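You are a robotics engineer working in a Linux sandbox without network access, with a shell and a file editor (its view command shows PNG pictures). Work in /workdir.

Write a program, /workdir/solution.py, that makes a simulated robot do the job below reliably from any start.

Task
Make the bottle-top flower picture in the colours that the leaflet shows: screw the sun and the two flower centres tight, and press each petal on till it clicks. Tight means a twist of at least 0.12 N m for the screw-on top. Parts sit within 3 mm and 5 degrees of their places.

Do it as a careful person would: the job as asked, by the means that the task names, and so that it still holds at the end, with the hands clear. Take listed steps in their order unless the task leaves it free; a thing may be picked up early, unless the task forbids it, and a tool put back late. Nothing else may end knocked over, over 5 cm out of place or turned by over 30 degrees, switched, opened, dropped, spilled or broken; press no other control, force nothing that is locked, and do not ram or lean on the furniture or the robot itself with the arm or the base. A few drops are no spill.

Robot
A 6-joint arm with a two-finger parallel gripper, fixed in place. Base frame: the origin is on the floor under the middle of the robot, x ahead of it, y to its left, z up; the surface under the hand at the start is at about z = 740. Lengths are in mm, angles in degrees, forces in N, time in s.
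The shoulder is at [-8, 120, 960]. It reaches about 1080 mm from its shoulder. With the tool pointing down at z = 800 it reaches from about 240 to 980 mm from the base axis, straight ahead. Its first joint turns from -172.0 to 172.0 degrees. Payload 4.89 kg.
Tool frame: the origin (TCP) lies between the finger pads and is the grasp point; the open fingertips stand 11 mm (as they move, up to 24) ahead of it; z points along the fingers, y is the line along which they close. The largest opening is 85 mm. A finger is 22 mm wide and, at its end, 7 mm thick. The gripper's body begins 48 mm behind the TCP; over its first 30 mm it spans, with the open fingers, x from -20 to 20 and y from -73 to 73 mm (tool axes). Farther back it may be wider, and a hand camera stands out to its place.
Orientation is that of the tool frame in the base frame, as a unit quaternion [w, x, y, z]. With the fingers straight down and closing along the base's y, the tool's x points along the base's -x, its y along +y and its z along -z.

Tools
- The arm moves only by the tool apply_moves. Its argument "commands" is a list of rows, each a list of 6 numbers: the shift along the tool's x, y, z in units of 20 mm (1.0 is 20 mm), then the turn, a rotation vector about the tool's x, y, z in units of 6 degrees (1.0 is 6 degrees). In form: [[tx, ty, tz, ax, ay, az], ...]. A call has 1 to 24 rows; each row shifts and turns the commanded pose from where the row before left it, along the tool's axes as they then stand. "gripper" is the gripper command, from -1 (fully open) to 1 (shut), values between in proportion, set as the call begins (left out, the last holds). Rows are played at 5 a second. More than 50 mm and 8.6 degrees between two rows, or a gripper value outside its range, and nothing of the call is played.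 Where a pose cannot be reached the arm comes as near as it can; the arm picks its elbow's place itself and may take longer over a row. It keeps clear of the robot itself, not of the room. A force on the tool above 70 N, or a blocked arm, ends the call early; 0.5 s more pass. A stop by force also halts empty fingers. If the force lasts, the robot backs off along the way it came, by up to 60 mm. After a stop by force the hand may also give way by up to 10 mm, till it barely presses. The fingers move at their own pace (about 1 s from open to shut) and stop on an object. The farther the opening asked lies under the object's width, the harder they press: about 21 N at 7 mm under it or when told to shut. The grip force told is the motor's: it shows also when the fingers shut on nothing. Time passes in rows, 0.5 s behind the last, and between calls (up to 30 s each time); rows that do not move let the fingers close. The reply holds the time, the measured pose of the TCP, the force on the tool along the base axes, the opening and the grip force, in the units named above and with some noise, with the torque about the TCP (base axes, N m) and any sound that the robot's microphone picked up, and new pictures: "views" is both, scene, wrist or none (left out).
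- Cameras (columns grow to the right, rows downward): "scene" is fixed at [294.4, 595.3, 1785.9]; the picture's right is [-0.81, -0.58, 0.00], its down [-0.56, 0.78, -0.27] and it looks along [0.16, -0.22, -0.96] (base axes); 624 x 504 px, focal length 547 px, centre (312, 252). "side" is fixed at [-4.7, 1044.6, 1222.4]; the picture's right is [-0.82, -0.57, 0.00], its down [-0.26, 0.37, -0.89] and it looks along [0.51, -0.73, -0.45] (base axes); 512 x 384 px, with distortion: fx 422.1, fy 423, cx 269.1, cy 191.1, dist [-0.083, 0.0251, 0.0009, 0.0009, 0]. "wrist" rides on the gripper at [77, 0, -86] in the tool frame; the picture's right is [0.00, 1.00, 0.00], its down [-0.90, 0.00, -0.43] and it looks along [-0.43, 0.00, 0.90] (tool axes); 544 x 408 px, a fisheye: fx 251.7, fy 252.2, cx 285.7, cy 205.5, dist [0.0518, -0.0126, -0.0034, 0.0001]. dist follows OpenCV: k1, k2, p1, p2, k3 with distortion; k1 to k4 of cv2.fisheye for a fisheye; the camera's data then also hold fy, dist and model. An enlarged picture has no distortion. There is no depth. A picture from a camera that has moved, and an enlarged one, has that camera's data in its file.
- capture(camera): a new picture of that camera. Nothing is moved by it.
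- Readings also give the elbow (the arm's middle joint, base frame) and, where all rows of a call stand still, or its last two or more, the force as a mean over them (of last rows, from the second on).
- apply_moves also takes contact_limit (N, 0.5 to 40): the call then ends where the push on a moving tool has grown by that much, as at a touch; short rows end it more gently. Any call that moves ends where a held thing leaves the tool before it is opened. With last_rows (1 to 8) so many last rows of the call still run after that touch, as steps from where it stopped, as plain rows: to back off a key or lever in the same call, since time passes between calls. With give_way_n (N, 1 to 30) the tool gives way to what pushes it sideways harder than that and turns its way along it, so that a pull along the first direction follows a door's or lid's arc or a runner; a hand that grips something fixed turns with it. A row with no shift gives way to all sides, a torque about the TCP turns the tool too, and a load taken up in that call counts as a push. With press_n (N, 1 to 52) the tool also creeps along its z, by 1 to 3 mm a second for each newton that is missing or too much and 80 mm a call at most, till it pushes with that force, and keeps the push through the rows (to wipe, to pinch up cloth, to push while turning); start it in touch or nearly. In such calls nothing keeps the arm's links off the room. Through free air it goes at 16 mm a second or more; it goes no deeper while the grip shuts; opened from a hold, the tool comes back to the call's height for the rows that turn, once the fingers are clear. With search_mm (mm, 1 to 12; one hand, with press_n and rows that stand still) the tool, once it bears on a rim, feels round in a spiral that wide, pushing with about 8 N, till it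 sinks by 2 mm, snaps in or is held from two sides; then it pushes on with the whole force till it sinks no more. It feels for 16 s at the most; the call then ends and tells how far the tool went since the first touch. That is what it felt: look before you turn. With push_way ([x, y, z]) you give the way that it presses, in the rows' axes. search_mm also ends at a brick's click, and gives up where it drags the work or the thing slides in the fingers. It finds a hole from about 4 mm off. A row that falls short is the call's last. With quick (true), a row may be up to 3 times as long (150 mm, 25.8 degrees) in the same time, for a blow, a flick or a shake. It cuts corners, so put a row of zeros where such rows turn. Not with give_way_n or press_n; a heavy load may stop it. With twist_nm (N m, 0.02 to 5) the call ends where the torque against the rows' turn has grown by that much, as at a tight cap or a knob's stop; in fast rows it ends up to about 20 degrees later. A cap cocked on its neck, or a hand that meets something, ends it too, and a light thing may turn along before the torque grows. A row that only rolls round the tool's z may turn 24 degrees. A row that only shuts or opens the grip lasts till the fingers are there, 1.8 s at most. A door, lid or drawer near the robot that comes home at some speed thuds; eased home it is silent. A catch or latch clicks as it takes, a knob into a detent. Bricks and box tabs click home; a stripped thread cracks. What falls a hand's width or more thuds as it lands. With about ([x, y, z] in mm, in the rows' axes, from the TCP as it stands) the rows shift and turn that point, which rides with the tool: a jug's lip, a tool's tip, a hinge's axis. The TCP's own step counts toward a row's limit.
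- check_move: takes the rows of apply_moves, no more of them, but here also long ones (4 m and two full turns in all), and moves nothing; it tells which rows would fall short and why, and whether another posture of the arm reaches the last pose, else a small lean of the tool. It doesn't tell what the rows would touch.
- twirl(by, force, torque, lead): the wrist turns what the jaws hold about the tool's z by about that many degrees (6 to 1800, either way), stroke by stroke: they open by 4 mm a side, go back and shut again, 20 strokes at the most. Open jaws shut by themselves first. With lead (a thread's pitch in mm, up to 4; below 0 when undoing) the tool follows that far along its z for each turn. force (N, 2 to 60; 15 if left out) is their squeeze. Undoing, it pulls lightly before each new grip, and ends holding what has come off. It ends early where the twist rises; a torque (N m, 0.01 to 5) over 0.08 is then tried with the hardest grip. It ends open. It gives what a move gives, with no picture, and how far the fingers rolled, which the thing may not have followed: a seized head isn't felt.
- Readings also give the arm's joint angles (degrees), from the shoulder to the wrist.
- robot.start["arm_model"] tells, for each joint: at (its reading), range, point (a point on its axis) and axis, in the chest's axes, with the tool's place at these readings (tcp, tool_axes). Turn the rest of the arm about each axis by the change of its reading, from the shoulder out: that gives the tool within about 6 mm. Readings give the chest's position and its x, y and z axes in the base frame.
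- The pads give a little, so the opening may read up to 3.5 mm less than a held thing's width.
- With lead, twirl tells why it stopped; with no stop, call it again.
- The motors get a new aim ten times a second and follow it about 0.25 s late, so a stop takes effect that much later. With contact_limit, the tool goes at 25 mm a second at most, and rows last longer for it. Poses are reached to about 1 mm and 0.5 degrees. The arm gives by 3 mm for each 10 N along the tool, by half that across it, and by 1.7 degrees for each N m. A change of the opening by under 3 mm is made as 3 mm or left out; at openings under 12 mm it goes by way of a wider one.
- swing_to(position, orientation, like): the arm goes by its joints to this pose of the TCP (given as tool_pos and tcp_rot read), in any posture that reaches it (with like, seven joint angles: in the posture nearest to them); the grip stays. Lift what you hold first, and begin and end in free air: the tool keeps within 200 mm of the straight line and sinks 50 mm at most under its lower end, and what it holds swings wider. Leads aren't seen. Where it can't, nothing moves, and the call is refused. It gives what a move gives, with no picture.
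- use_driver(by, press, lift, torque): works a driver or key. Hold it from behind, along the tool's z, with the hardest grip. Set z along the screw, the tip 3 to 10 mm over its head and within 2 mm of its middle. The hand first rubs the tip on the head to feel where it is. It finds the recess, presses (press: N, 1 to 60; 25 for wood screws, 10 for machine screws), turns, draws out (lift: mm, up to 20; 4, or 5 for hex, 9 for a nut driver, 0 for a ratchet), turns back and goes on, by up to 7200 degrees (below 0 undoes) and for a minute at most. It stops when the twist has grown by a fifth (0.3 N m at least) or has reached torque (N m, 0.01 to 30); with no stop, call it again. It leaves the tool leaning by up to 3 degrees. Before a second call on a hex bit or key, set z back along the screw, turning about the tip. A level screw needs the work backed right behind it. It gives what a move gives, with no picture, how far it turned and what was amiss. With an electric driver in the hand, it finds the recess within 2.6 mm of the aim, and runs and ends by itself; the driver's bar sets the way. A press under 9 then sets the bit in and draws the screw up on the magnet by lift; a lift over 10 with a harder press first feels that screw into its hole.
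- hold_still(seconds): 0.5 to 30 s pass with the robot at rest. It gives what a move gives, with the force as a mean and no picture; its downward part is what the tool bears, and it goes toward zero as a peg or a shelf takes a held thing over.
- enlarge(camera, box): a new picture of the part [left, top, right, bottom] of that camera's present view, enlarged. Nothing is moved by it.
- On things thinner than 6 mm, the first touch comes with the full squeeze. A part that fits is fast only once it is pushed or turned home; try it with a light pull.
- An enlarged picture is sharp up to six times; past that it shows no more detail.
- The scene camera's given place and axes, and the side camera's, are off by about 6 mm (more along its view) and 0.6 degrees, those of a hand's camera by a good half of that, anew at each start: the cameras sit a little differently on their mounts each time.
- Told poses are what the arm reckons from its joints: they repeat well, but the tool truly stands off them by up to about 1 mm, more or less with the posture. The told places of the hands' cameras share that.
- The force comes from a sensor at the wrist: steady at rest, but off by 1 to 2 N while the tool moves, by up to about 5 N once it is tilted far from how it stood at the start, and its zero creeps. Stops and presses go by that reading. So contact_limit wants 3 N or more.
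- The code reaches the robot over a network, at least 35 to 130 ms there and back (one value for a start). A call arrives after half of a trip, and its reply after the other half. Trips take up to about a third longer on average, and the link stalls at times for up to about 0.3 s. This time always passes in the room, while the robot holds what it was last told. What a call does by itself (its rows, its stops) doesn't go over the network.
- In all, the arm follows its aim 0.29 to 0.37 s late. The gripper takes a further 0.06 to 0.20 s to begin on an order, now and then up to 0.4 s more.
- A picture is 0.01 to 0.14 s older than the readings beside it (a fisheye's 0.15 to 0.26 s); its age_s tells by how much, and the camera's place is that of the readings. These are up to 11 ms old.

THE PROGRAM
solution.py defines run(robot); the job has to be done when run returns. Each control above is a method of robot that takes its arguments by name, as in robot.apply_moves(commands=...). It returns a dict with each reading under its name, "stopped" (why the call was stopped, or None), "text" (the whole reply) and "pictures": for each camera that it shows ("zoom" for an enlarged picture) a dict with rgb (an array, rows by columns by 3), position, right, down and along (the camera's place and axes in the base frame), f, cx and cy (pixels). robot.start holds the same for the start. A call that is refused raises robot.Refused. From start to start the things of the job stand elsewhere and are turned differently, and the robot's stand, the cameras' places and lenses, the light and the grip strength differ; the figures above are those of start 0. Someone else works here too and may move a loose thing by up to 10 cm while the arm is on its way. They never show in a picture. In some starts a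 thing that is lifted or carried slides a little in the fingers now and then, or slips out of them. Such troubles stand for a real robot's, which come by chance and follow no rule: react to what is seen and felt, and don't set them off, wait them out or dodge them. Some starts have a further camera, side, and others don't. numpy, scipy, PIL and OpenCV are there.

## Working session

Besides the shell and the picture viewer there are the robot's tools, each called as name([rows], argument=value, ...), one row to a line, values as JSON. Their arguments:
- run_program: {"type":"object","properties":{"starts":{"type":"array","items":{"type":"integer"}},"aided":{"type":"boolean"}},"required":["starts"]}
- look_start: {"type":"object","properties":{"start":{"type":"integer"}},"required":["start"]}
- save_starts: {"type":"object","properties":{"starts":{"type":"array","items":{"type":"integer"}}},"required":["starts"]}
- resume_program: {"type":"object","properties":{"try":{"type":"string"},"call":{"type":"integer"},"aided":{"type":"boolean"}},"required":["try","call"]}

Start 0 reads:
time_s: 0.0
tool_pos: [324.8, 306.6, 994.2]
tcp_rot: [0.0, -0.001, 1.0, 0.001]
force: [0.0, 0.0, 0.0]
torque: [0.0, 0.0, 0.0]
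grip_width: 85.1
grasp_force: 0.0
joint angles: [29.8, -11.4, 0.0, 122.4, 111.1, 89.9, 29.7]
elbow: [-15.9, -36.0, 1377.0]
chest position: [-0.0, -0.0, 960.0]
chest axes: [[1.0, 0.0, 0.0], [0.0, 1.0, 0.0], [0.0, 0.0, 1.0]]
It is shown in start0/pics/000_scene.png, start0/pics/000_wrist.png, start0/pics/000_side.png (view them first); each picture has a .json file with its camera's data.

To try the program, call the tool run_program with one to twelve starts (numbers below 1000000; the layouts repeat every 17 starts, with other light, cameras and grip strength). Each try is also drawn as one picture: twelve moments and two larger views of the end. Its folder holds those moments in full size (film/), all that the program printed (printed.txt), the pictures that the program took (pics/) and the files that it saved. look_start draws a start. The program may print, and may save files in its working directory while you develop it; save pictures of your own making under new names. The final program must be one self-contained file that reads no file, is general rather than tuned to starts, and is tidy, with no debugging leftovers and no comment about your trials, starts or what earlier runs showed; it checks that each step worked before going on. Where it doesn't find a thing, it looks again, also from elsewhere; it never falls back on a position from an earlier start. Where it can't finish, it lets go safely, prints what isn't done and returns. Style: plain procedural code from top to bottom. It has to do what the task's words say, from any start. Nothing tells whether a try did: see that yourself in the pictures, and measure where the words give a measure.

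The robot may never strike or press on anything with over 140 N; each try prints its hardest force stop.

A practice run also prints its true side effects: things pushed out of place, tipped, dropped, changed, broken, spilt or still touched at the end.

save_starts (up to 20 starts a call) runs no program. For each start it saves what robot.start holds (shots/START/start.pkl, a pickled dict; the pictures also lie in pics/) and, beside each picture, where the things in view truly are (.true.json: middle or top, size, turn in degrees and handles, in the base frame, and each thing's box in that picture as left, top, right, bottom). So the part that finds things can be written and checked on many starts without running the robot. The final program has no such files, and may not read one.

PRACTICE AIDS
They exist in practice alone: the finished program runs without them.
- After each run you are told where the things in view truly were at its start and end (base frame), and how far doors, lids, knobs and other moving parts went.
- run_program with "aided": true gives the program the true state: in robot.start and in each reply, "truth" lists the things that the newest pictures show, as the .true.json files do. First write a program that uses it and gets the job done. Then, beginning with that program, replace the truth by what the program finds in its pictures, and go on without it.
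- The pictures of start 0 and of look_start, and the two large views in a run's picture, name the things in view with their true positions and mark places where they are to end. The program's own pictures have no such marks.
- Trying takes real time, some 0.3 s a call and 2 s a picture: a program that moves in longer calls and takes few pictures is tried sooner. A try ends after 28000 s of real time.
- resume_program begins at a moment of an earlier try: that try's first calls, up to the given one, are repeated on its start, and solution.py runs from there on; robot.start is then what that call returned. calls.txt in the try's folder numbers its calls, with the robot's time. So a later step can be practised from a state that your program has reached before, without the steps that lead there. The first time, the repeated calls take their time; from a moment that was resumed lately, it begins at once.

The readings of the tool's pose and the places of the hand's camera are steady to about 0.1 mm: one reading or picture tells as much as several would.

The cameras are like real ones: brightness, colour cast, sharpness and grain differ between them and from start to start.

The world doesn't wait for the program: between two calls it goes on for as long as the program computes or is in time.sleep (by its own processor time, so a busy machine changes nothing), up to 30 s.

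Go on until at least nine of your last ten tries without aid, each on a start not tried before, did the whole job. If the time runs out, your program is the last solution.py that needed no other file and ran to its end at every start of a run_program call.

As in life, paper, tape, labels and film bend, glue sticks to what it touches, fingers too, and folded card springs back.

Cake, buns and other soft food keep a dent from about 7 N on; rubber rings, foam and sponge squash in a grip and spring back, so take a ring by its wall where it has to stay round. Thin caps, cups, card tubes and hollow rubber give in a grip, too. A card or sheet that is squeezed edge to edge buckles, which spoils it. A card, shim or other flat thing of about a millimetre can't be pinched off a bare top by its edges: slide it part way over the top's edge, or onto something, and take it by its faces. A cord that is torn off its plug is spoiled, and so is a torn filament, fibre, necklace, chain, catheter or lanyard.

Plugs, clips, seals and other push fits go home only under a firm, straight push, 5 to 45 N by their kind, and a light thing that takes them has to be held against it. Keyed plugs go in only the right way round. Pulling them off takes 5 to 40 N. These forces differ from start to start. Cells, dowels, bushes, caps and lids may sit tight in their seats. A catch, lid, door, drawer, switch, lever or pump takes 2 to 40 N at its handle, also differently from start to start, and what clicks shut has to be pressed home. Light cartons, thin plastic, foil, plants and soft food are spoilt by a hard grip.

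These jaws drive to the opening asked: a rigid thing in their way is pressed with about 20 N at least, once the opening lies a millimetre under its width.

```bash
cd /workdir; ls -laR . | head -50; cat start0/pics/*.json
```

```text
.:
total 16
drwxr-xr-x  4 agent agent 4096 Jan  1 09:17 .
drwxr-xr-x 22 root  root  4096 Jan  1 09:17 ..
drwxr-xr-x  2 agent agent 4096 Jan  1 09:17 pics
drwxr-xr-x  3 agent agent 4096 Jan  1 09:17 start0

./pics:
total 8
drwxr-xr-x 2 agent agent 4096 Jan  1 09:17 .
drwxr-xr-x 4 agent agent 4096 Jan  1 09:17 ..

./start0:
total 12
drwxr-xr-x 3 agent agent 4096 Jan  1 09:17 .
drwxr-xr-x 4 agent agent 4096 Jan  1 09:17 ..
drwxr-xr-x 2 agent agent 4096 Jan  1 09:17 pics

./start0/pics:
total 1128
drwxr-xr-x 2 agent agent   4096 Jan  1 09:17 .
drwxr-xr-x 3 agent agent   4096 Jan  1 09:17 ..
-rw-r--r-- 1 agent agent    196 Jan  1  1970 000_scene.json
-rw-r--r-- 1 agent agent 480511 Jan  1  1970 000_scene.png
-rw-r--r-- 1 agent agent    273 Jan  1  1970 000_side.json
-rw-r--r-- 1 agent agent 307880 Jan  1  1970 000_side.png
-rw-r--r-- 1 agent agent    269 Jan  1  1970 000_wrist.json
-rw-r--r-- 1 agent agent 337805 Jan  1  1970 000_wrist.png
{"position": [294.4, 595.3, 1785.9], "right": [-0.814, -0.5808, 0.0], "down": [-0.5585, 0.7828, -0.2745], "along": [0.1594, -0.2235, -0.9616], "f": 546.8, "cx": 312.0, "cy": 252.0, "age_s": 0.091}{"position": [-4.7, 1044.6, 1222.4], "right": [-0.8202, -0.5721, 0.0], "down": [-0.2563, 0.3675, -0.894], "along": [0.5114, -0.7332, -0.4481], "f": 422.1, "cx": 269.1, "cy": 191.1, "fy": 423.0, "dist": [-0.083, 0.0251, 0.0009, 0.0009, 0], "model": "radial", "age_s": 0.112}{"position": [248.4, 306.8, 1080.5], "right": [-0.0023, 1.0, 0.0015], "down": [0.9026, 0.0014, 0.4304], "along": [0.4304, 0.0023, -0.9026], "f": 251.7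, "cx": 285.7, "cy": 205.5, "fy": 252.2, "dist": [0.0518, -0.0126, -0.0034, 0.0001], "model": "fisheye", "age_s": 0.22}
```

View /workdir/start0/pics/000_scene.png

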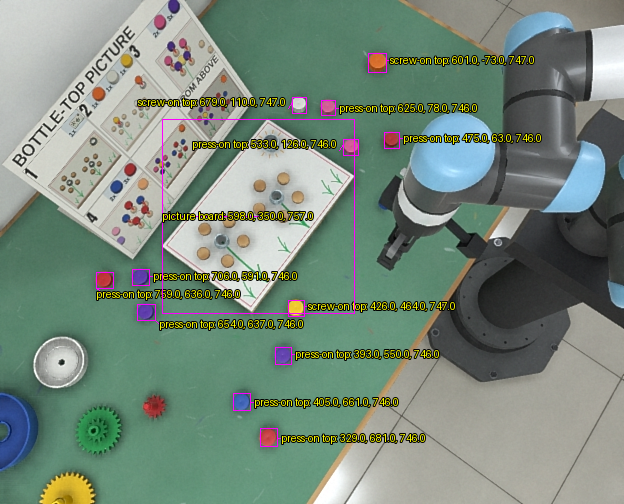

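View /workdir/start0/pics/000_wrist.png

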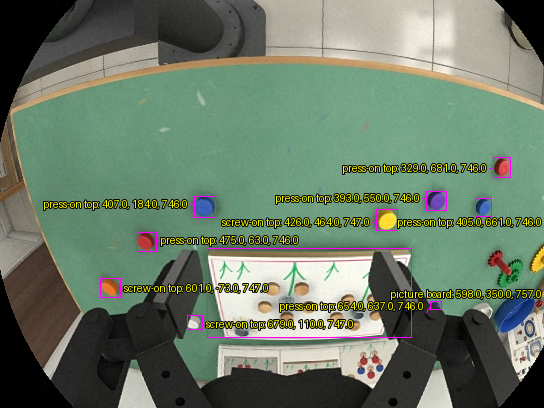

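View /workdir/start0/pics/000_side.png

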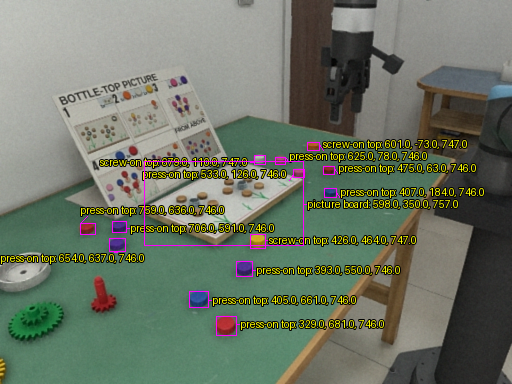

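save_starts(starts=[0,1,2,3,4,5,6,7,8,9,10,11,12,13,14,15,16])

```text
shots/0: start.pkl, pics/000_scene.true.json, pics/000_wrist.true.json, pics/000_side.true.json
shots/1: start.pkl, pics/000_scene.true.json, pics/000_wrist.true.json, pics/000_side.true.json
shots/2: start.pkl, pics/000_scene.true.json, pics/000_wrist.true.json, pics/000_side.true.json
shots/3: start.pkl, pics/000_scene.true.json, pics/000_wrist.true.json, pics/000_side.true.json
shots/4: start.pkl, pics/000_scene.true.json, pics/000_wrist.true.json, pics/000_side.true.json
shots/5: start.pkl, pics/000_scene.true.json, pics/000_wrist.true.json, pics/000_side.true.json
shots/6: start.pkl, pics/000_scene.true.json, pics/000_wrist.true.json, pics/000_side.true.json
shots/7: start.pkl, pics/000_scene.true.json, pics/000_wrist.true.json, pics/000_side.true.json
shots/8: start.pkl, pics/000_scene.true.json, pics/000_wrist.true.json, pics/000_side.true.json
shots/9: start.pkl, pics/000_scene.true.json, pics/000_wrist.true.json, pics/000_side.true.json
shots/10: start.pkl, pics/000_scene.true.json, pics/000_wrist.true.json, pics/000_side.true.json
shots/11: start.pkl, pics/000_scene.true.json, pics/000_wrist.true.json, pics/000_side.true.json
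shots/12: start.pkl, pics/000_scene.true.json, pics/000_wrist.true.json, pics/000_side.true.json
shots/13: start.pkl, pics/000_scene.true.json, pics/000_wrist.true.json, pics/000_side.true.json
shots/14: start.pkl, pics/000_scene.true.json, pics/000_wrist.true.json, pics/000_side.true.json
shots/15: start.pkl, pics/000_scene.true.json, pics/000_wrist.true.json, pics/000_side.true.json
shots/16: start.pkl, pics/000_scene.true.json, pics/000_wrist.true.json, pics/000_side.true.json
```

```bash
cd /workdir; ls -R shots | head -30; ls pics | head; nproc; free -g; python3 -c "import cv2,scipy,numpy;print(cv2.__version__,scipy.__version__,numpy.__version__)"; python3 --version; pip list 2>/dev/null
```

```text
shots:
0
1
10
11
12
13
14
15
16
2
3
4
5
6
7
8
9

shots/0:
pics
start.pkl

shots/0/pics:
000_scene.json
000_scene.png
000_scene.true.json
000_side.json
000_side.png
000_side.true.json
2
               total        used        free      shared  buff/cache   available
Mem:               3           0           3           0           0           3
Swap:              0           0           0
4.12.0 1.16.1 2.3.5
Python 3.13.15
```

```bash
cd /workdir; cat shots/0/pics/000_scene.true.json; echo; python3 -c "
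import pickle
s=pickle.load(open('shots/0/start.pkl','rb'))
for k,v in s.items():
    if k!='pictures': print(k,':',v)
for k,v in s['pictures'].items(): print(k,{a:(b if a!='rgb' else b.shape) for a,b in v.items()})
"
```

```text
{"time_s": 0.0, "things": [{"name": "screw-on top", "centre": [426.0, 464.0, 747.0], "size": [30.0, 30.0, 15.0], "yaw": -129.0, "tilt": 0, "foot_top_z": [740.0, 755.0], "box": [288, 300, 304, 316]}, {"name": "screw-on top", "centre": [679.0, 110.0, 747.0], "size": [30.0, 30.0, 15.0], "yaw": -82.0, "tilt": 0, "foot_top_z": [740.0, 755.0], "box": [292, 97, 306, 113]}, {"name": "screw-on top", "centre": [601.0, -73.0, 747.0], "size": [38.0, 38.0, 15.0], "yaw": -69.0, "tilt": 0, "foot_top_z": [740.0, 755.0], "box": [368, 53, 386, 72]}, {"name": "press-on top", "centre": [706.0, 591.0, 746.0], "size": [30.0, 30.0, 12.0], "yaw": -96.0, "tilt": 0, "foot_top_z": [740.0, 752.0], "box": [132, 269, 149, 285]}, {"name": "press-on top", "centre": [533.0, 126.0, 746.0], "size": [30.0, 30.0, 12.0], "yaw": 108.0, "tilt": 0, "foot_top_z": [740.0, 752.0], "box": [343, 139, 358, 155]}, {"name": "press-on top", "centre": [654.0, 637.0, 746.0], "size": [30.0, 30.0, 12.0], "yaw": -175.0, "tilt": 0, "foot_top_z": [740.0, 752.0], "box": [137, 304, 155, 320]}, {"name": "press-on top", "centre": [393.0, 550.0, 746.0], "size": [30.0, 30.0, 12.0], "yaw": -69.0, "tilt": 0, "foot_top_z": [740.0, 752.0], "box": [275, 347, 291, 364]}, {"name": "press-on top", "centre": [625.0, 78.0, 746.0], "size": [30.0, 30.0, 12.0], "yaw": -167.0, "tilt": 0, "foot_top_z": [740.0, 752.0], "box": [321, 100, 335, 115]}, {"name": "press-on top", "centre": [759.0, 636.0, 746.0], "size": [30.0, 30.0, 12.0], "yaw": 19.0, "tilt": 0, "foot_top_z": [740.0, 752.0], "box": [96, 272, 113, 288]}, {"name":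 "press-on top", "centre": [407.0, 184.0, 746.0], "size": [30.0, 30.0, 12.0], "yaw": 14.0, "tilt": 0, "foot_top_z": [740.0, 752.0]}, {"name": "press-on top", "centre": [475.0, 63.0, 746.0], "size": [30.0, 30.0, 12.0], "yaw": -1.0, "tilt": 0, "foot_top_z": [740.0, 752.0], "box": [384, 132, 399, 148]}, {"name": "press-on top", "centre": [329.0, 681.0, 746.0], "size": [30.0, 30.0, 12.0], "yaw": -138.0, "tilt": 0, "foot_top_z": [740.0, 752.0], "box": [260, 428, 277, 446]}, {"name": "press-on top", "centre": [405.0, 661.0, 746.0], "size": [30.0, 30.0, 12.0], "yaw": 83.0, "tilt": 0, "foot_top_z": [740.0, 752.0], "box": [233, 393, 250, 410]}, {"name": "picture board", "centre": [598.0, 350.0, 757.0], "size": [340.0, 220.0, 34.0], "yaw": -90.0, "tilt": 0, "foot_top_z": [740.0, 774.0], "box": [162, 119, 354, 313]}]}
stopped : None
text : time_s: 0.0
tool_pos: [324.8, 306.6, 994.2]
tcp_rot: [0.0, -0.001, 1.0, 0.001]
force: [0.0, 0.0, 0.0]
torque: [0.0, 0.0, 0.0]
grip_width: 85.1
grasp_force: 0.0
joint angles: [29.8, -11.4, 0.0, 122.4, 111.1, 89.9, 29.7]
elbow: [-15.9, -36.0, 1377.0]
chest position: [-0.0, -0.0, 960.0]
chest axes: [[1.0, 0.0, 0.0], [0.0, 1.0, 0.0], [0.0, 0.0, 1.0]]
time_s : 0.0
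tool_pos : [324.8, 306.6, 994.2]
tcp_rot : [0.0, -0.001, 1.0, 0.001]
force : [0.0, 0.0, 0.0]
torque : [0.0, 0.0, 0.0]
grip_width : 85.1
grasp_force : 0.0
joint angles : [29.8, -11.4, 0.0, 122.4, 111.1, 89.9, 29.7]
elbow : [-15.9, -36.0, 1377.0]
chest position : [-0.0, -0.0, 960.0]
chest axes : [[1.0, 0.0, 0.0], [0.0, 1.0, 0.0], [0.0, 0.0, 1.0]]
arm_model : {'at': [29.8, -11.41, 0.0, 122.42, 111.1, 89.91, 29.72], 'range': [[-170.0, 170.0], [-95.0, 112.0], [0.0, 0.0], [2.0, 164.0], [-66.0, 273.0], [-170.0, 170.0], [-175.0, 175.0]], 'point': [[60.0, 0.0, 0.0], [-8.6, 119.7, 0.0], [-8.6, 119.7, 0.0], [-16.4, -35.7, 416.6], [301.1, 146.2, 276.1], [238.0, 256.4, 276.1], [324.8, 306.3, 176.2]], 'axis': [[0.0, 0.0, 1.0], [-0.497, 0.8677, 0.0], [0.0, 0.0, 0.0], [-0.497, 0.8677, 0.0], [0.497, -0.8677, 0.0], [-0.8677, -0.497, -0.0016], [0.0006, 0.0022, -1.0]], 'slides': [False, False, False, False, False, False, False], 'tcp': [324.9, 306.6, 34.2], 'tool_axes': [[-1.0, -0.0014, -0.0006], [-0.0014, 1.0, 0.0022], [0.0006, 0.0022, -1.0]]}
scene {'position': array([ 294.4,  595.3, 1785.9]), 'right': array([-0.814 , -0.5808,  0.    ]), 'down': array([-0.5585,  0.7828, -0.2745]), 'along': array([ 0.1594, -0.2235, -0.9616]), 'f': 546.8, 'cx': 312.0, 'cy': 252.0, 'age_s': 0.091, 'rgb': (504, 624, 3)}
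wrist {'position': array([ 248.4,  306.8, 1080.5]), 'right': array([-0.0023,  1.    ,  0.0015]), 'down': array([0.9026, 0.0014, 0.4304]), 'along': array([ 0.4304,  0.0023, -0.9026]), 'f': 251.7, 'cx': 285.7, 'cy': 205.5, 'fy': 252.2, 'dist': array([ 0.0518, -0.0126, -0.0034,  0.0001]), 'model': 'fisheye', 'age_s': 0.22, 'rgb': (408, 544, 3)}
side {'position': array([  -4.7, 1044.6, 1222.4]), 'right': array([-0.8202, -0.5721,  0.    ]), 'down': array([-0.2563,  0.3675, -0.894 ]), 'along': array([ 0.5114, -0.7332, -0.4481]), 'f': 422.1, 'cx': 269.1, 'cy': 191.1, 'fy': 423.0, 'dist': array([-0.083 ,  0.0251,  0.0009,  0.0009,  0.    ]), 'model': 'radial', 'age_s': 0.112, 'rgb': (384, 512, 3)}
```

```bash
cd /workdir; mkdir -p my; python3 -c "
import cv2,numpy as np
for name,idx in (('a',range(0,6)),('b',range(6,12)),('c',range(11,17))):
    ims=[cv2.imread(f'shots/{i}/pics/000_scene.png') for i in idx]
    print([i.shape for i in ims])
    ims=[cv2.resize(i,(624,504)) for i in ims]
    cv2.imwrite(f'my/scene_{name}.png',np.vstack([np.hstack(ims[:3]),np.hstack(ims[3:])]))
"
```

```text
[(504, 624, 3), (504, 624, 3), (504, 624, 3), (504, 624, 3), (504, 624, 3), (504, 624, 3)]
[(504, 624, 3), (504, 624, 3), (504, 624, 3), (504, 624, 3), (504, 624, 3), (504, 624, 3)]
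[(504, 624, 3), (504, 624, 3), (504, 624, 3), (504, 624, 3), (504, 624, 3), (504, 624, 3)]
```

View /workdir/my/scene_a.png

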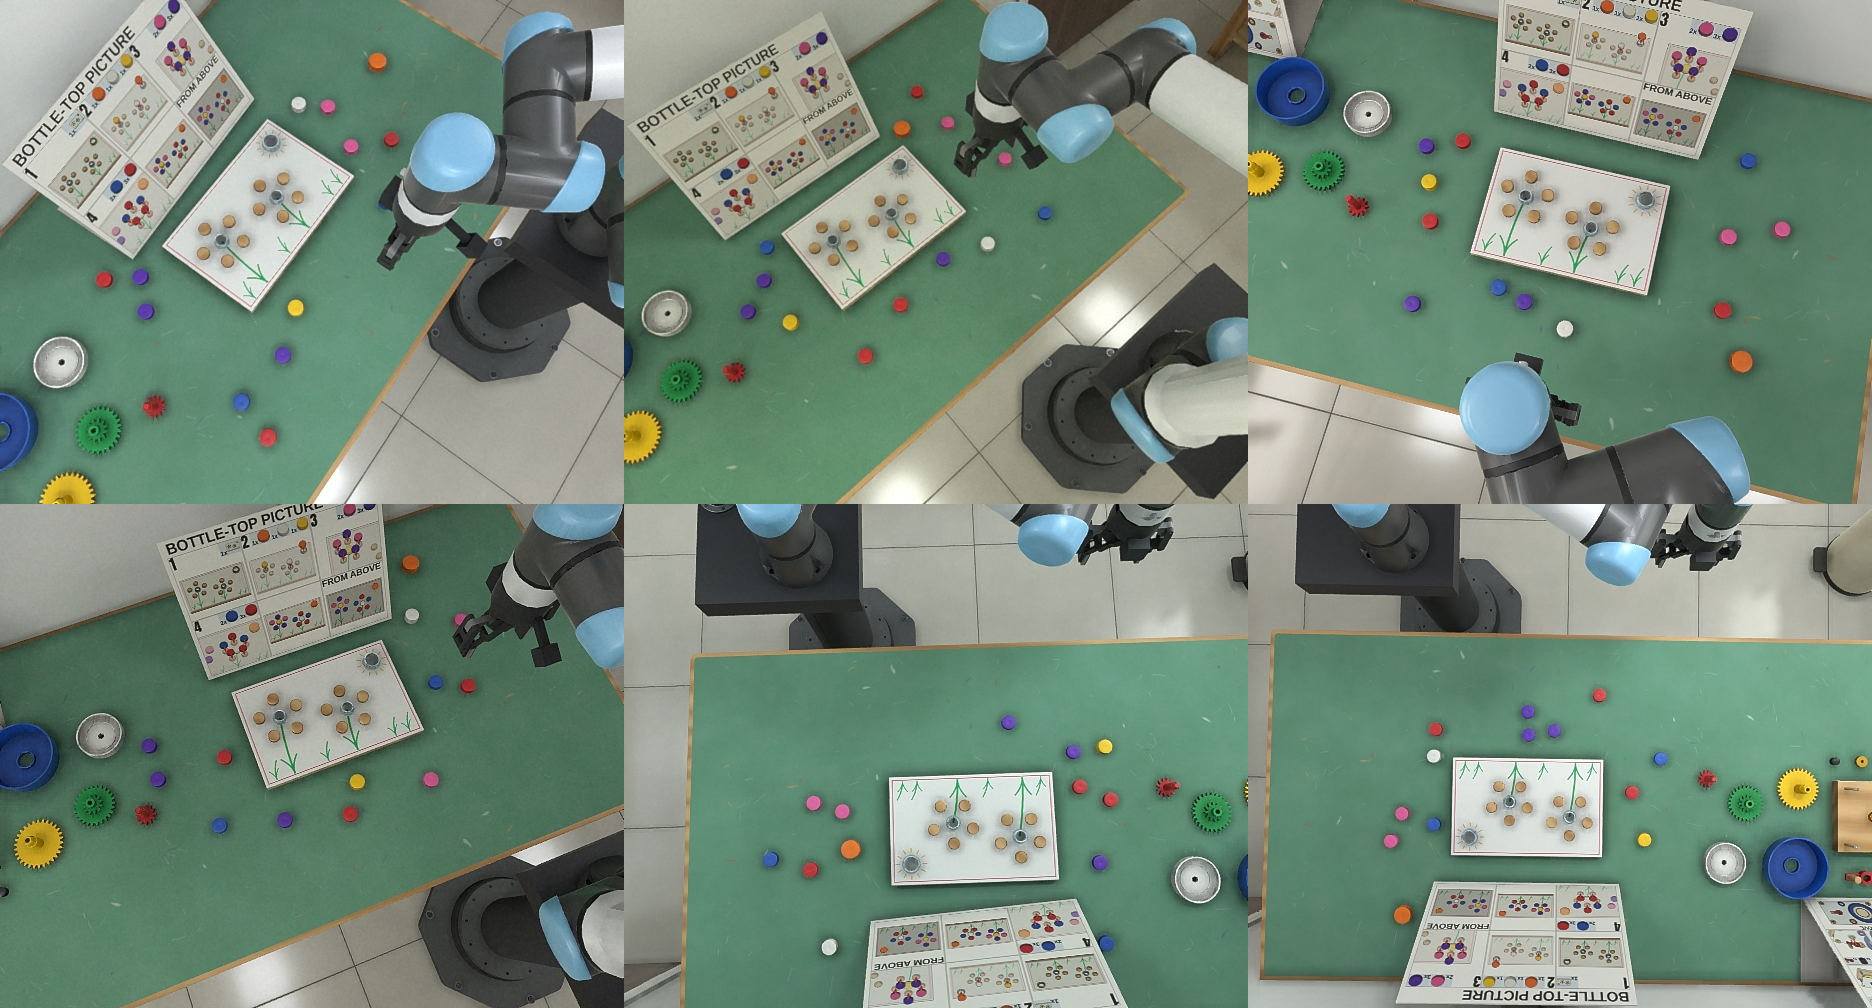

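View /workdir/my/scene_b.png

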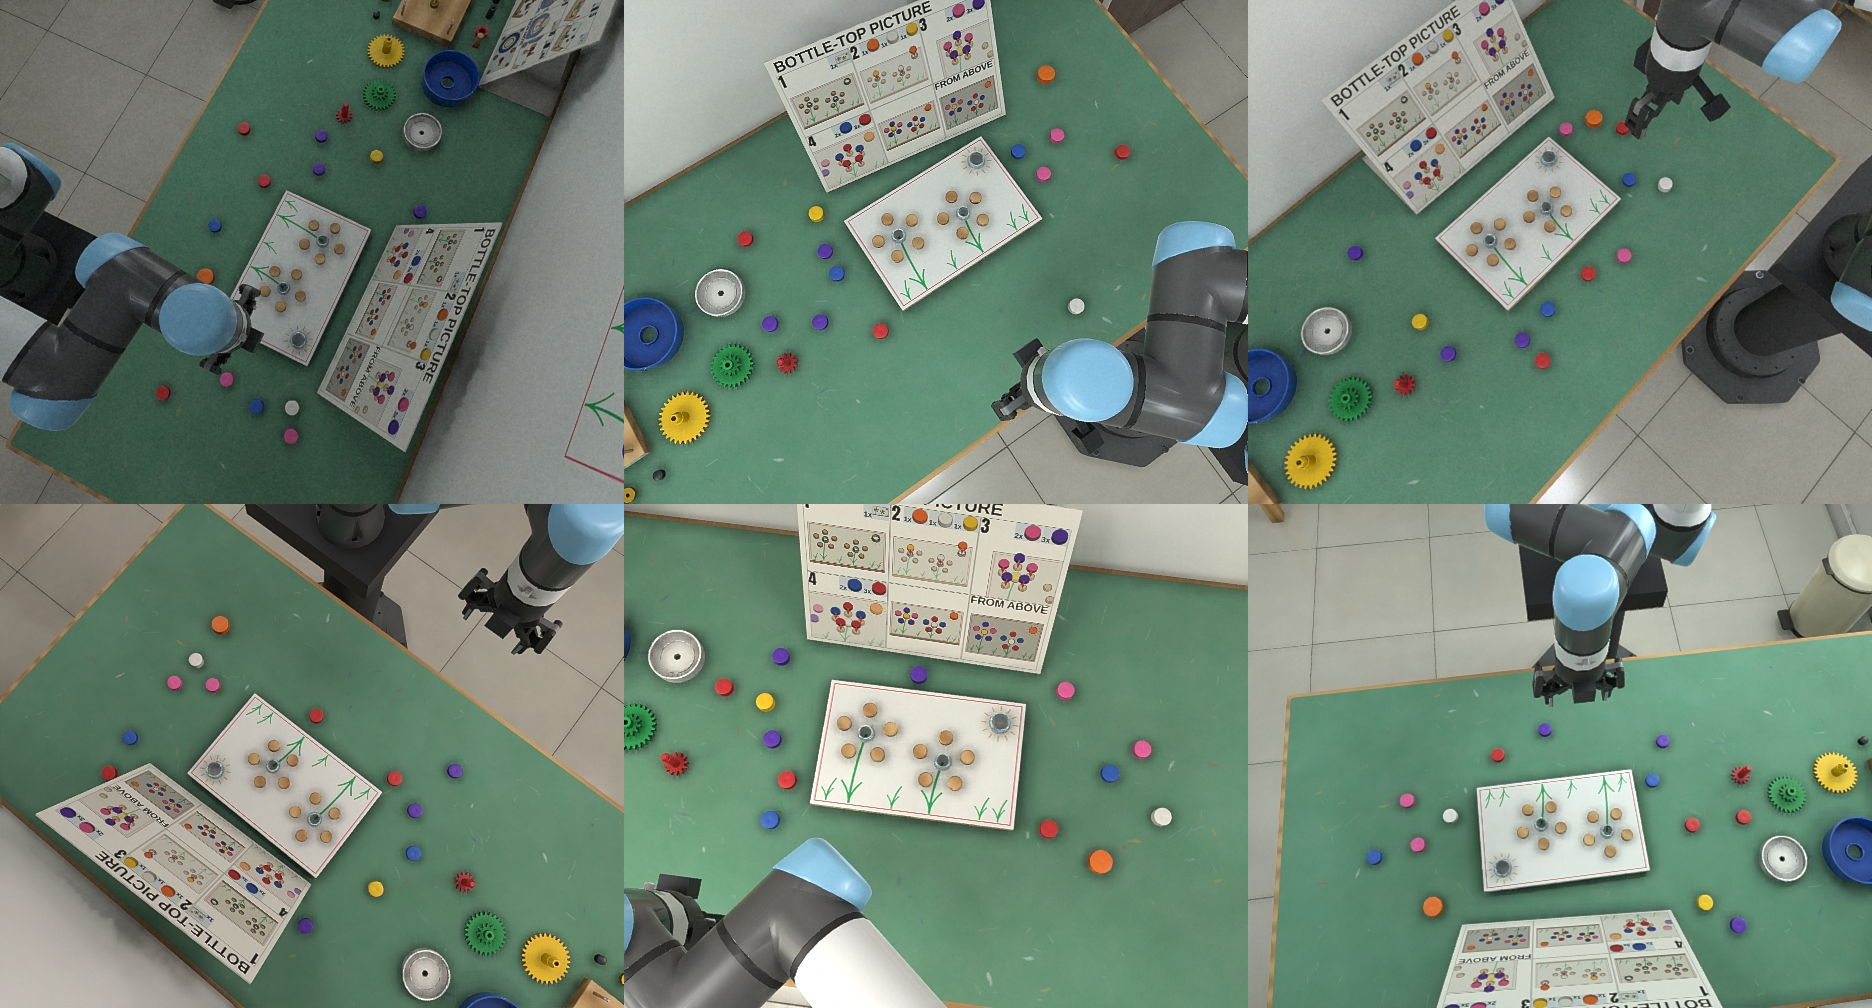

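View /workdir/my/scene_c.png

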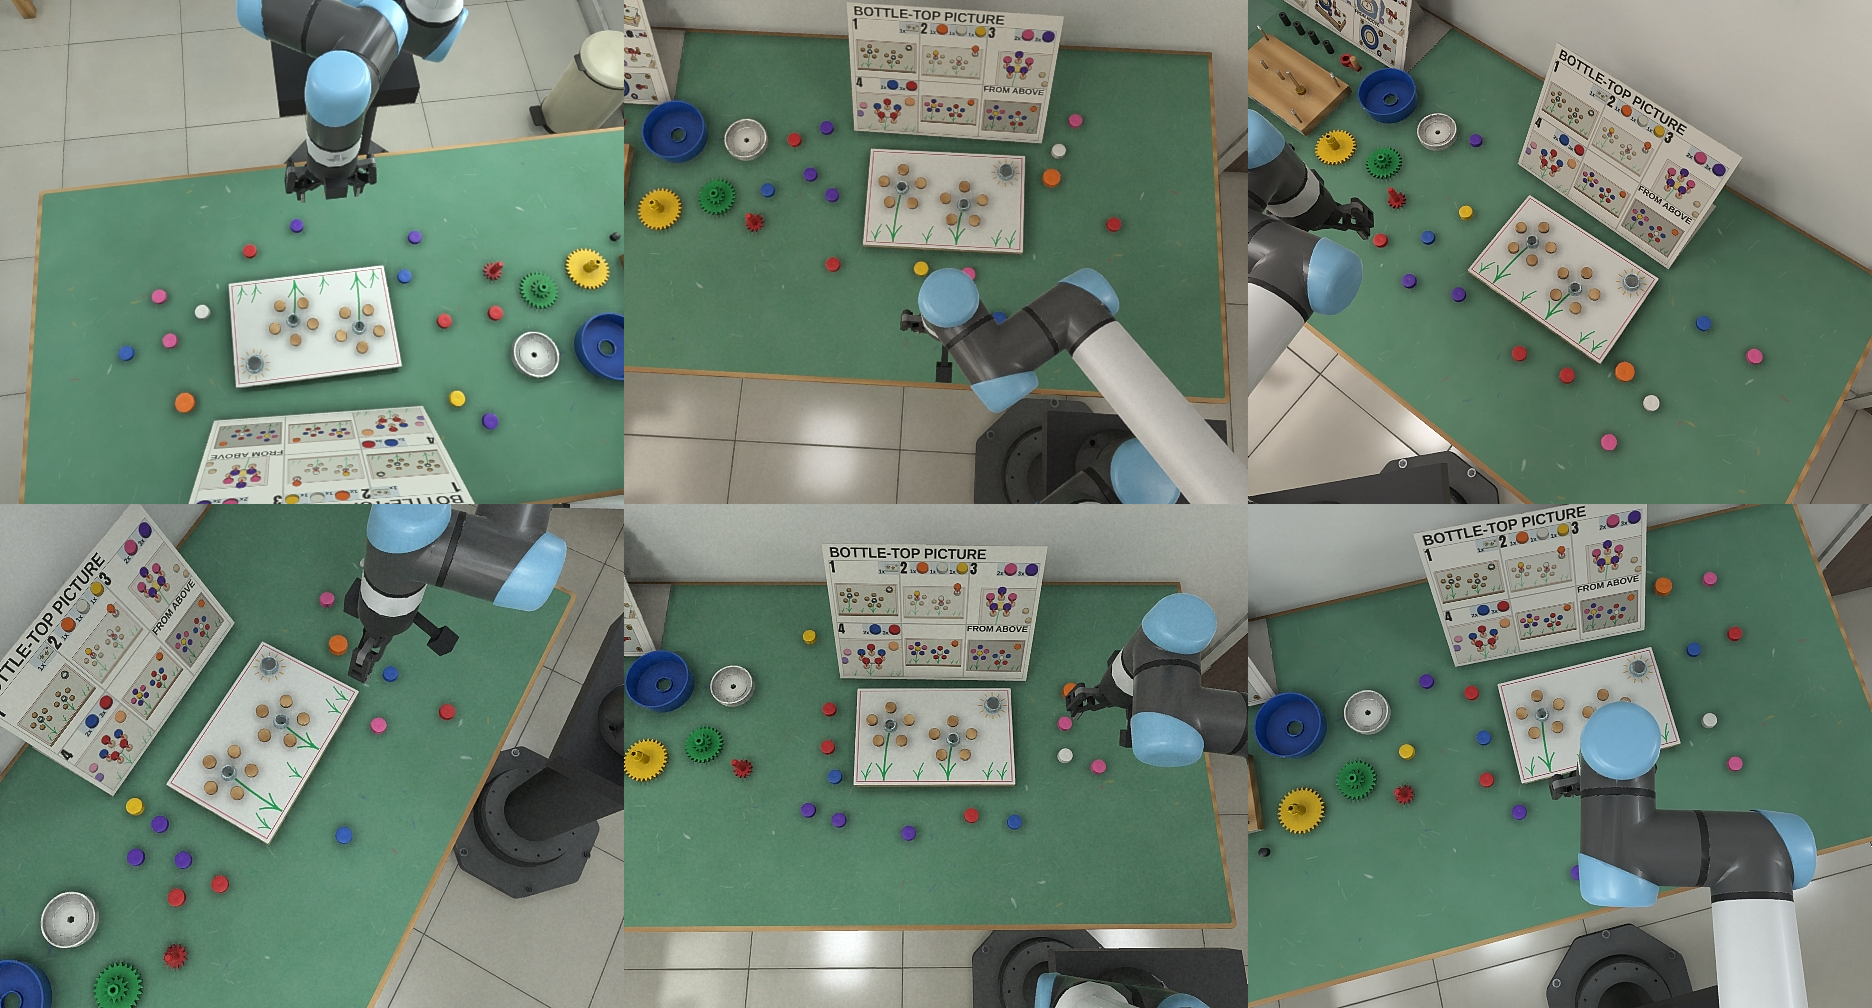

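```bash
cd /workdir; python3 -c "
import pickle,json,numpy as np
for i in range(17):
    s=pickle.load(open(f'shots/{i}/start.pkl','rb'))
    th={}
    for c in ('scene','wrist','side'):
        for t in json.load(open(f'shots/{i}/pics/000_{c}.true.json'))['things']: th[(t['name'],tuple(t['centre']))]=t
    b=[t for t in th.values() if t['name']=='picture board'][0]
    P=np.array([t['centre'] for t in th.values() if 'top' in t['name']])
    print(i,s['tool_pos'],s['tcp_rot'],s['joint angles'],s['chest position'],list(s['pictures']))
    print('    ',b['centre'],b['yaw'],b['size'],len(P),P.min(0),P.max(0),s['pictures']['scene']['position'], set(t['name'] for t in th.values()), s['pictures']['wrist']['f'], s['pictures']['wrist']['rgb'].shape)
"
```

```text
0 [324.8, 306.6, 994.2] [0.0, -0.001, 1.0, 0.001] [29.8, -11.4, 0.0, 122.4, 111.1, 89.9, 29.7] [-0.0, -0.0, 960.0] ['scene', 'wrist', 'side']
     [598.0, 350.0, 757.0] -90.0 [340.0, 220.0, 34.0] 13 [329. -73. 746.] [759. 681. 747.] [ 294.4  595.3 1785.9] {'press-on top', 'screw-on top', 'picture board'} 251.7 (408, 544, 3)
1 [554.6, 76.5, 1036.6] [0.0, -0.001, 1.0, -0.001] [-6.7, 0.7, 0.0, 105.0, 105.7, 90.1, -6.8] [-0.1, -0.1, 960.1] ['scene', 'wrist', 'side']
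     [698.0, 250.0, 757.0] -90.0 [340.0, 220.0, 34.0] 13 [476. -79. 746.] [907. 572. 747.] [ 280.   441.2 1798.5] {'press-on top', 'screw-on top', 'picture board'} 251.7 (408, 544, 3)
2 [360.0, 337.6, 1028.3] [0.0, 0.0, 1.0, 0.0] [31.1, -5.9, 0.0, 112.6, 106.7, 90.0, 31.1] [-0.0, 0.2, 960.1] ['scene', 'wrist', 'side']
     [698.0, 350.0, 757.0] -90.0 [340.0, 220.0, 34.0] 13 [471. -45. 746.] [900. 667. 747.] [ 386.9  292.9 1833.7] {'press-on top', 'screw-on top', 'picture board'} 251.7 (408, 544, 3)
3 [500.6, 125.9, 1075.0] [-0.001, -0.001, 1.0, 0.0] [-1.1, -6.5, 0.0, 106.1, 99.5, 90.0, -1.1] [0.0, 0.0, 960.0] ['scene', 'wrist', 'side']
     [598.0, 350.0, 757.0] -90.0 [340.0, 220.0, 34.0] 13 [384.  -3. 746.] [864. 717. 747.] [ 217.   526.3 1825.2] {'press-on top', 'screw-on top', 'picture board'} 251.7 (408, 544, 3)Traceback (most recent call last):
  File "<string>", line 8, in <module>
    b=[t for t in th.values() if t['name']=='picture board'][0]
      ~~~~~~~~~~~~~~~~~~~~~~~~~~~~~~~~~~~~~~~~~~~~~~~~~~~~~~^^^
IndexError: list index out of range
```

```bash
cd /workdir; python3 -c "
import pickle,json,numpy as np,os
for i in range(17):
    s=pickle.load(open(f'shots/{i}/start.pkl','rb'))
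    th={}
    for c in ('scene','wrist','side'):
      if os.path.exists(f'shots/{i}/pics/000_{c}.true.json'):
        for t in json.load(open(f'shots/{i}/pics/000_{c}.true.json'))['things']: th[(t['name'],tuple(t['centre']))]=t
    b=[t for t in th.values() if 'top' not in t['name']]
    P=np.array([t['centre'] for t in th.values() if 'top' in t['name']])
    print(i,s['tool_pos'],s['tcp_rot'],s['joint angles'],s['chest position'],list(s['pictures']))
    print('    ',[(x['name'],x['centre'],x['yaw'],x['size']) for x in b],len(P),P.min(0),P.max(0),s['pictures']['scene']['position'], s['pictures']['wrist']['f'], s['pictures']['wrist']['rgb'].shape, s['pictures']['scene'].get('dist'))
"
```

```text
0 [324.8, 306.6, 994.2] [0.0, -0.001, 1.0, 0.001] [29.8, -11.4, 0.0, 122.4, 111.1, 89.9, 29.7] [-0.0, -0.0, 960.0] ['scene', 'wrist', 'side']
     [('picture board', [598.0, 350.0, 757.0], -90.0, [340.0, 220.0, 34.0])] 13 [329. -73. 746.] [759. 681. 747.] [ 294.4  595.3 1785.9] 251.7 (408, 544, 3) None
1 [554.6, 76.5, 1036.6] [0.0, -0.001, 1.0, -0.001] [-6.7, 0.7, 0.0, 105.0, 105.7, 90.1, -6.8] [-0.1, -0.1, 960.1] ['scene', 'wrist', 'side']
     [('picture board', [698.0, 250.0, 757.0], -90.0, [340.0, 220.0, 34.0])] 13 [476. -79. 746.] [907. 572. 747.] [ 280.   441.2 1798.5] 251.7 (408, 544, 3) None
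2 [360.0, 337.6, 1028.3] [0.0, 0.0, 1.0, 0.0] [31.1, -5.9, 0.0, 112.6, 106.7, 90.0, 31.1] [-0.0, 0.2, 960.1] ['scene', 'wrist', 'side']
     [('picture board', [698.0, 350.0, 757.0], -90.0, [340.0, 220.0, 34.0])] 13 [471. -45. 746.] [900. 667. 747.] [ 386.9  292.9 1833.7] 251.7 (408, 544, 3) None
3 [500.6, 125.9, 1075.0] [-0.001, -0.001, 1.0, 0.0] [-1.1, -6.5, 0.0, 106.1, 99.5, 90.0, -1.1] [0.0, 0.0, 960.0] ['scene', 'wrist', 'side']
     [('picture board', [598.0, 350.0, 757.0], -90.0, [340.0, 220.0, 34.0])] 13 [384.  -3. 746.] [864. 717. 747.] [ 217.   526.3 1825.2] 251.7 (408, 544, 3) None
4 [197.5, 588.9, 1009.9] [0.001, 0.0, 1.0, 0.0] [64.1, 15.7, 0.0, 91.7, 107.5, 90.0, 64.0] [0.0, -0.1, 960.0] ['scene', 'wrist', 'side']
     [] 13 [428. -68. 746.] [888. 641. 747.] [ 644.5  276.4 1865.6] 251.7 (408, 544, 3) None
5 [177.5, 593.8, 989.7] [-0.001, -0.001, 1.0, 0.0] [66.0, 16.7, 0.0, 93.5, 110.2, 89.9, 65.9] [-0.1, 0.2, 959.9] ['scene', 'wrist', 'side']
     [] 13 [390.  -9. 746.] [894. 603. 747.] [ 561.3  365.4 1869.4] 251.7 (408, 544, 3) None
6 [573.6, 90.2, 996.1] [0.0, 0.0, 1.0, 0.0] [-4.9, 5.4, 0.0, 106.3, 111.7, 90.0, -4.9] [0.0, 0.0, 960.1] ['scene', 'wrist', 'side']
     [('picture board', [598.0, 250.0, 757.0], -90.0, [340.0, 220.0, 34.0]), ('flower picture leaflet', [850.0, 248.0, 873.0], -91.0, [420.0, 193.0, 265.0])] 13 [ 322. -106.  746.] [793. 594. 747.] [ 693.4  112.8 1770.7] 251.7 (408, 544, 3) None
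7 [259.5, 377.7, 1018.0] [0.0, 0.0, 1.0, 0.0] [43.9, -9.2, 0.0, 117.0, 107.8, 90.0, 43.9] [-0.1, -0.0, 959.9] ['scene', 'wrist', 'side']
     [('picture board', [598.0, 300.0, 757.0], -90.0, [340.0, 220.0, 34.0])] 13 [ 306. -105.  746.] [790. 700. 747.] [ 333.4  504.  1822.6] 251.7 (408, 544, 3) None
8 [478.2, 207.2, 1062.3] [0.001, 0.0, 1.0, 0.001] [9.6, -5.1, 0.0, 106.7, 101.8, 90.0, 9.6] [-0.0, -0.1, 960.0] ['scene', 'wrist', 'side']
     [('picture board', [598.0, 400.0, 757.0], -90.0, [340.0, 220.0, 34.0])] 13 [369.  92. 746.] [809. 712. 747.] [ 262.6  654.2 1765.7] 251.7 (408, 544, 3) None
9 [227.6, 388.8, 1054.9] [0.001, 0.0, 1.0, 0.0] [48.2, -11.2, 0.0, 113.0, 101.9, 90.0, 48.2] [-0.1, -0.0, 960.0] ['scene', 'wrist', 'side']
     [] 13 [356. -80. 746.] [809. 545. 747.] [ 659.3  377.1 1803.3] 251.7 (408, 544, 3) None
10 [291.5, 518.1, 1006.6] [0.0, 0.0, 1.0, 0.0] [52.2, 11.0, 0.0, 98.1, 109.1, 90.0, 52.2] [-0.0, 0.1, 959.8] ['scene', 'wrist', 'side']
     [('spindle gear', [528.0, 710.0, 769.0], -90.0, [40.0, 40.0, 58.0])] 13 [ 454. -115.  746.] [745. 657. 747.] [ 341.4  255.7 1804. ] 251.7 (408, 544, 3) None
11 [534.7, -151.6, 1037.8] [0.0, -0.001, 1.0, 0.0] [-33.3, 0.3, 0.0, 105.2, 105.6, 90.0, -33.4] [0.0, -0.0, 960.1] ['scene', 'wrist', 'side']
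     [('picture board', [698.0, -200.0, 757.0], -90.0, [340.0, 220.0, 34.0])] 13 [ 466. -593.  746.] [935. 192. 747.] [ 917.1 -233.5 1806.4] 251.7 (408, 544, 3) None
12 [278.8, 335.6, 1029.0] [-0.001, -0.001, 1.0, 0.0] [37.3, -13.7, 0.0, 118.8, 105.0, 90.0, 37.3] [0.1, -0.0, 960.0] ['scene', 'wrist', 'side']
     [('picture board', [598.0, 350.0, 757.0], -90.0, [340.0, 220.0, 34.0])] 13 [346. -16. 746.] [803. 740. 747.] [ 113.9  336.6 2179.1] 251.7 (408, 544, 3) None
13 [521.3, -125.9, 1038.9] [0.0, 0.002, 1.0, 0.001] [-31.6, -2.5, 0.0, 107.9, 105.3, 89.9, -31.4] [0.0, 0.1, 960.1] ['scene', 'wrist', 'side']
     [('spindle gear', [734.0, -154.0, 769.0], -135.0, [40.0, 40.0, 58.0]), ('double gear', [837.0, -129.0, 755.0], -135.0, [83.0, 83.0, 30.0])] 13 [ 150. -847.  746.] [ 861. -114.  747.] [ 118.8 -436.2 1844.9] 251.7 (408, 544, 3) None
14 [507.3, 222.2, 1017.4] [-0.001, 0.0, 1.0, 0.0] [10.9, 1.3, 0.0, 107.3, 108.6, 90.0, 10.9] [0.0, -0.0, 959.9] ['scene', 'wrist', 'side']
     [('picture board', [648.0, 350.0, 757.0], -90.0, [340.0, 220.0, 34.0])] 13 [372. -21. 746.] [787. 678. 747.] [ 400.1  606.7 1735.9] 251.7 (408, 544, 3) None
15 [557.7, 64.1, 991.0] [-0.002, -0.001, 1.0, -0.001] [-8.1, 3.0, 0.0, 109.6, 112.5, 90.1, -8.2] [-0.0, -0.0, 959.9] ['scene', 'wrist', 'side']
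     [('picture board', [598.0, 350.0, 757.0], -90.0, [340.0, 220.0, 34.0]), ('flower picture leaflet', [832.0, 351.0, 873.0], -91.0, [420.0, 193.0, 265.0])] 13 [389.  -2. 746.] [842. 637. 747.] [ 228.4  358.2 1813.8] 251.7 (408, 544, 3) None
16 [560.7, -0.0, 1075.2] [0.001, 0.0, 1.0, 0.0] [-15.5, -0.5, 0.0, 100.5, 100.0, 90.0, -15.5] [-0.1, 0.1, 959.9] ['scene', 'wrist', 'side']
     [('picture board', [748.0, -50.0, 757.0], -90.0, [340.0, 220.0, 34.0])] 13 [ 437. -409.  746.] [992. 336. 747.] [ 461.5   89.7 1864.8] 251.7 (408, 544, 3) None
```

```bash
cd /workdir; cat > lib0.py <<'EOF'
import numpy as np, cv2, pickle
from scipy.spatial.transform import Rotation as Rot
def rot_of(r):
    w,x,y,z=r['tcp_rot']; return Rot.from_quat([x,y,z,w]).as_matrix()
def down(yaw=0.0,pitch=0.0):
    return Rot.from_euler('z',yaw,degrees=True).as_matrix()@np.diag([-1.,1,-1])@Rot.from_euler('y',pitch,degrees=True).as_matrix()
def rows_to(p0,R0,p1,R1,step=45.,turn=8.):
    rv=Rot.from_matrix(R0.T@R1).as_rotvec(degrees=True)
    n=int(max(1,np.ceil(np.linalg.norm(p1-p0)/step),np.ceil(np.linalg.norm(rv)/turn)))
    rows=[];R=R0
    for i in range(n):
        rows.append(list(R.T@(p1-p0)/n/20)+list(rv/n/6))
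        R=R@Rot.from_rotvec(rv/n,degrees=True).as_matrix()
    return [[float(v) for v in r] for r in rows]
def goto(robot,r,p,R,**kw):
    rows=rows_to(np.array(r['tool_pos']),rot_of(r),np.array(p,float),R)
    for i in range(0,len(rows),24):
        r=robot.apply_moves(commands=rows[i:i+24],**kw)
    return r
def save(name,obj):
    pickle.dump(obj,open(name+'.pkl','wb'))
EOF
cat lib0.py > solution.py; cat >> solution.py <<'EOF'
def run(robot):
    r=robot.start
    print(r.get('truth'))
    z=robot.enlarge(camera='scene',box=[0,0,260,260]); print(z['text']); print({k:v for k,v in z['pictures']['zoom'].items() if k!='rgb'}, z['pictures']['zoom']['rgb'].shape)
    z=robot.enlarge(camera='scene',box=[175,60,255,140])
    r=goto(robot,r,[560,350,1000],down(0,0),views='both'); print(r['text']); print(r.get('truth'))
    r=goto(robot,r,[650,350,950],down(0,-20),views='wrist'); print(r['text']); print(r.get('truth'))
    z=robot.enlarge(camera='wrist',box=[100,100,450,400]); print(z['text']); print({k:v for k,v in z['pictures']['zoom'].items() if k!='rgb'}, z['pictures']['zoom']['rgb'].shape)
    r=goto(robot,r,[600,350,900],down(0,0),views='wrist'); print(r['text'])
    z=robot.enlarge(camera='wrist',box=[150,100,420,300]); print(z['text'])
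    r=goto(robot,r,[600,350,900],down(180,0),views='wrist'); print(r['text'])
EOF
```

```text
(no output)
```

run_program(starts=[0], aided=true)

```text
start 0: the program ran to its end; ended at 10 s after 8 calls; force stops 0; side effects: none; picture: runs/002_start0/film.png
truly, at the start (base frame, mm): screw-on top middle [426.0, 464.0, 747.0], turned -129.0 degrees; screw-on top middle [679.0, 110.0, 747.0], turned -82.0 degrees; screw-on top middle [601.0, -73.0, 747.0], turned -69.0 degrees; press-on top middle [706.0, 591.0, 746.0], turned -96.0 degrees; press-on top middle [533.0, 126.0, 746.0], turned 108.0 degrees; press-on top middle [654.0, 637.0, 746.0], turned -175.0 degrees; press-on top middle [393.0, 550.0, 746.0], turned -69.0 degrees; press-on top middle [625.0, 78.0, 746.0], turned -167.0 degrees; press-on top middle [759.0, 636.0, 746.0], turned 19.0 degrees; press-on top middle [407.0, 184.0, 746.0], turned 14.0 degrees; press-on top middle [475.0, 63.0, 746.0], turned -1.0 degrees; press-on top middle [329.0, 681.0, 746.0], turned -138.0 degrees; press-on top middle [405.0, 661.0, 746.0], turned 83.0 degrees; picture board middle [598.0, 350.0, 757.0], turned -90.0 degrees
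truly, at the end (base frame, mm): screw-on top middle [426.0, 464.0, 747.0], turned -129.0 degrees; screw-on top middle [679.0, 110.0, 747.0], turned -82.0 degrees; screw-on top middle [601.0, -73.0, 747.0], turned -69.0 degrees; press-on top middle [706.0, 591.0, 746.0], turned -96.0 degrees; press-on top middle [533.0, 126.0, 746.0], turned 108.0 degrees; press-on top middle [654.0, 637.0, 746.0], turned -175.0 degrees; press-on top middle [393.0, 550.0, 746.0], turned -69.0 degrees; press-on top middle [625.0, 78.0, 746.0], turned -167.0 degrees; press-on top middle [759.0, 636.0, 746.0], turned 19.0 degrees; press-on top middle [407.0, 184.0, 746.0], turned 14.0 degrees; press-on top middle [475.0, 63.0, 746.0], turned -1.0 degrees; press-on top middle [329.0, 681.0, 746.0], turned -138.0 degrees; press-on top middle [405.0, 661.0, 746.0], turned 83.0 degrees; picture board middle [598.0, 350.0, 757.0], turned -90.0 degrees; flower picture leaflet middle [849.0, 368.0, 873.0], turned -87.0 degrees; spindle gear middle [528.0, 760.0, 769.0], turned -90.0 degrees
': -69.0, 'tilt': 0, 'foot_top_z': [740.0, 752.0]}, {'name': 'press-on top', 'centre': [625.0, 78.0, 746.0], 'size': [30.0, 30.0, 12.0], 'yaw': -167.0, 'tilt': 0, 'foot_top_z': [740.0, 752.0]}, {'name': 'press-on top', 'centre': [759.0, 636.0, 746.0], 'size': [30.0, 30.0, 12.0], 'yaw': 19.0, 'tilt': 0, 'foot_top_z': [740.0, 752.0]}, {'name': 'press-on top', 'centre': [407.0, 184.0, 746.0], 'size': [30.0, 30.0, 12.0], 'yaw': 14.0, 'tilt': 0, 'foot_top_z': [740.0, 752.0]}, {'name': 'press-on top', 'centre': [475.0, 63.0, 746.0], 'size': [30.0, 30.0, 12.0], 'yaw': -1.0, 'tilt': 0, 'foot_top_z': [740.0, 752.0]}, {'name': 'press-on top', 'centre': [329.0, 681.0, 746.0], 'size': [30.0, 30.0, 12.0], 'yaw': -138.0,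 'tilt': 0, 'foot_top_z': [740.0, 752.0]}, {'name': 'press-on top', 'centre': [405.0, 661.0, 746.0], 'size': [30.0, 30.0, 12.0], 'yaw': 83.0, 'tilt': 0, 'foot_top_z': [740.0, 752.0]}, {'name': 'picture board', 'centre': [598.0, 350.0, 757.0], 'size': [340.0, 220.0, 34.0], 'yaw': -90.0, 'tilt': 0, 'foot_top_z': [740.0, 774.0]}, {'name': 'flower picture leaflet', 'centre': [849.0, 368.0, 873.0], 'size': [420.0, 193.0, 265.0], 'yaw': -87.0, 'tilt': 0, 'foot_top_z': [740.0, 1005.0]}]
1.03 times; it has an f, cx and cy of its own
{'position': array([ 548.7,  350. , 1005.4]), 'right': array([-0.002 ,  1.    , -0.0059]), 'down': array([0.7024, 0.0056, 0.7117]), 'along': array([ 0.7118, -0.0027, -0.7024]), 'f': 258.5, 'cx': 296.9, 'cy': 185.5, 'age_s': 0.221} (544, 544, 3)
time_s: 5.0
tool_pos: [599.8, 350.9, 900.2]
tcp_rot: [0.003, 0.003, 1.0, 0.003]
force: [0.2, 0.3, 0.4]
torque: [-0.03, 0.03, 0.02]
grip_width: 85.1
grasp_force: 0.1
joint angles: [20.9, 26.5, 0.0, 93.9, 120.9, 89.8, 21.2]
elbow: [234.9, 73.9, 1339.9]
joints allow a turn about the tool's z of: [150.0, -190.0]
chest position: [-0.0, -0.0, 960.0]
chest axes: [[1.0, 0.0, 0.0], [0.0, 1.0, 0.0], [0.0, 0.0, 1.0]]
1.74 times; it has an f, cx and cy of its own
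time_s: 10.0
tool_pos: [601.8, 348.6, 899.8]
tcp_rot: [0.001, 0.975, 0.221, -0.001]
force: [0.0, 0.7, 0.4]
torque: [-0.1, 0.03, 0.01]
grip_width: 85.1
grasp_force: 0.0
joint angles: [20.8, 26.9, 0.0, 93.3, 120.1, 90.1, 175.3]
elbow: [237.0, 75.0, 1339.0]
out of reach, approached as far as the arm can: row 21 (row 21: joint 6 at its end (1 is at the shoulder); short by 1.0 mm and 8.0 degrees)
joints allow a turn about the tool's z of: [0.0, -350.0]
chest position: [-0.0, -0.0, 960.0]
chest axes: [[1.0, 0.0, 0.0], [0.0, 1.0, 0.0], [0.0, 0.0, 1.0]]
```

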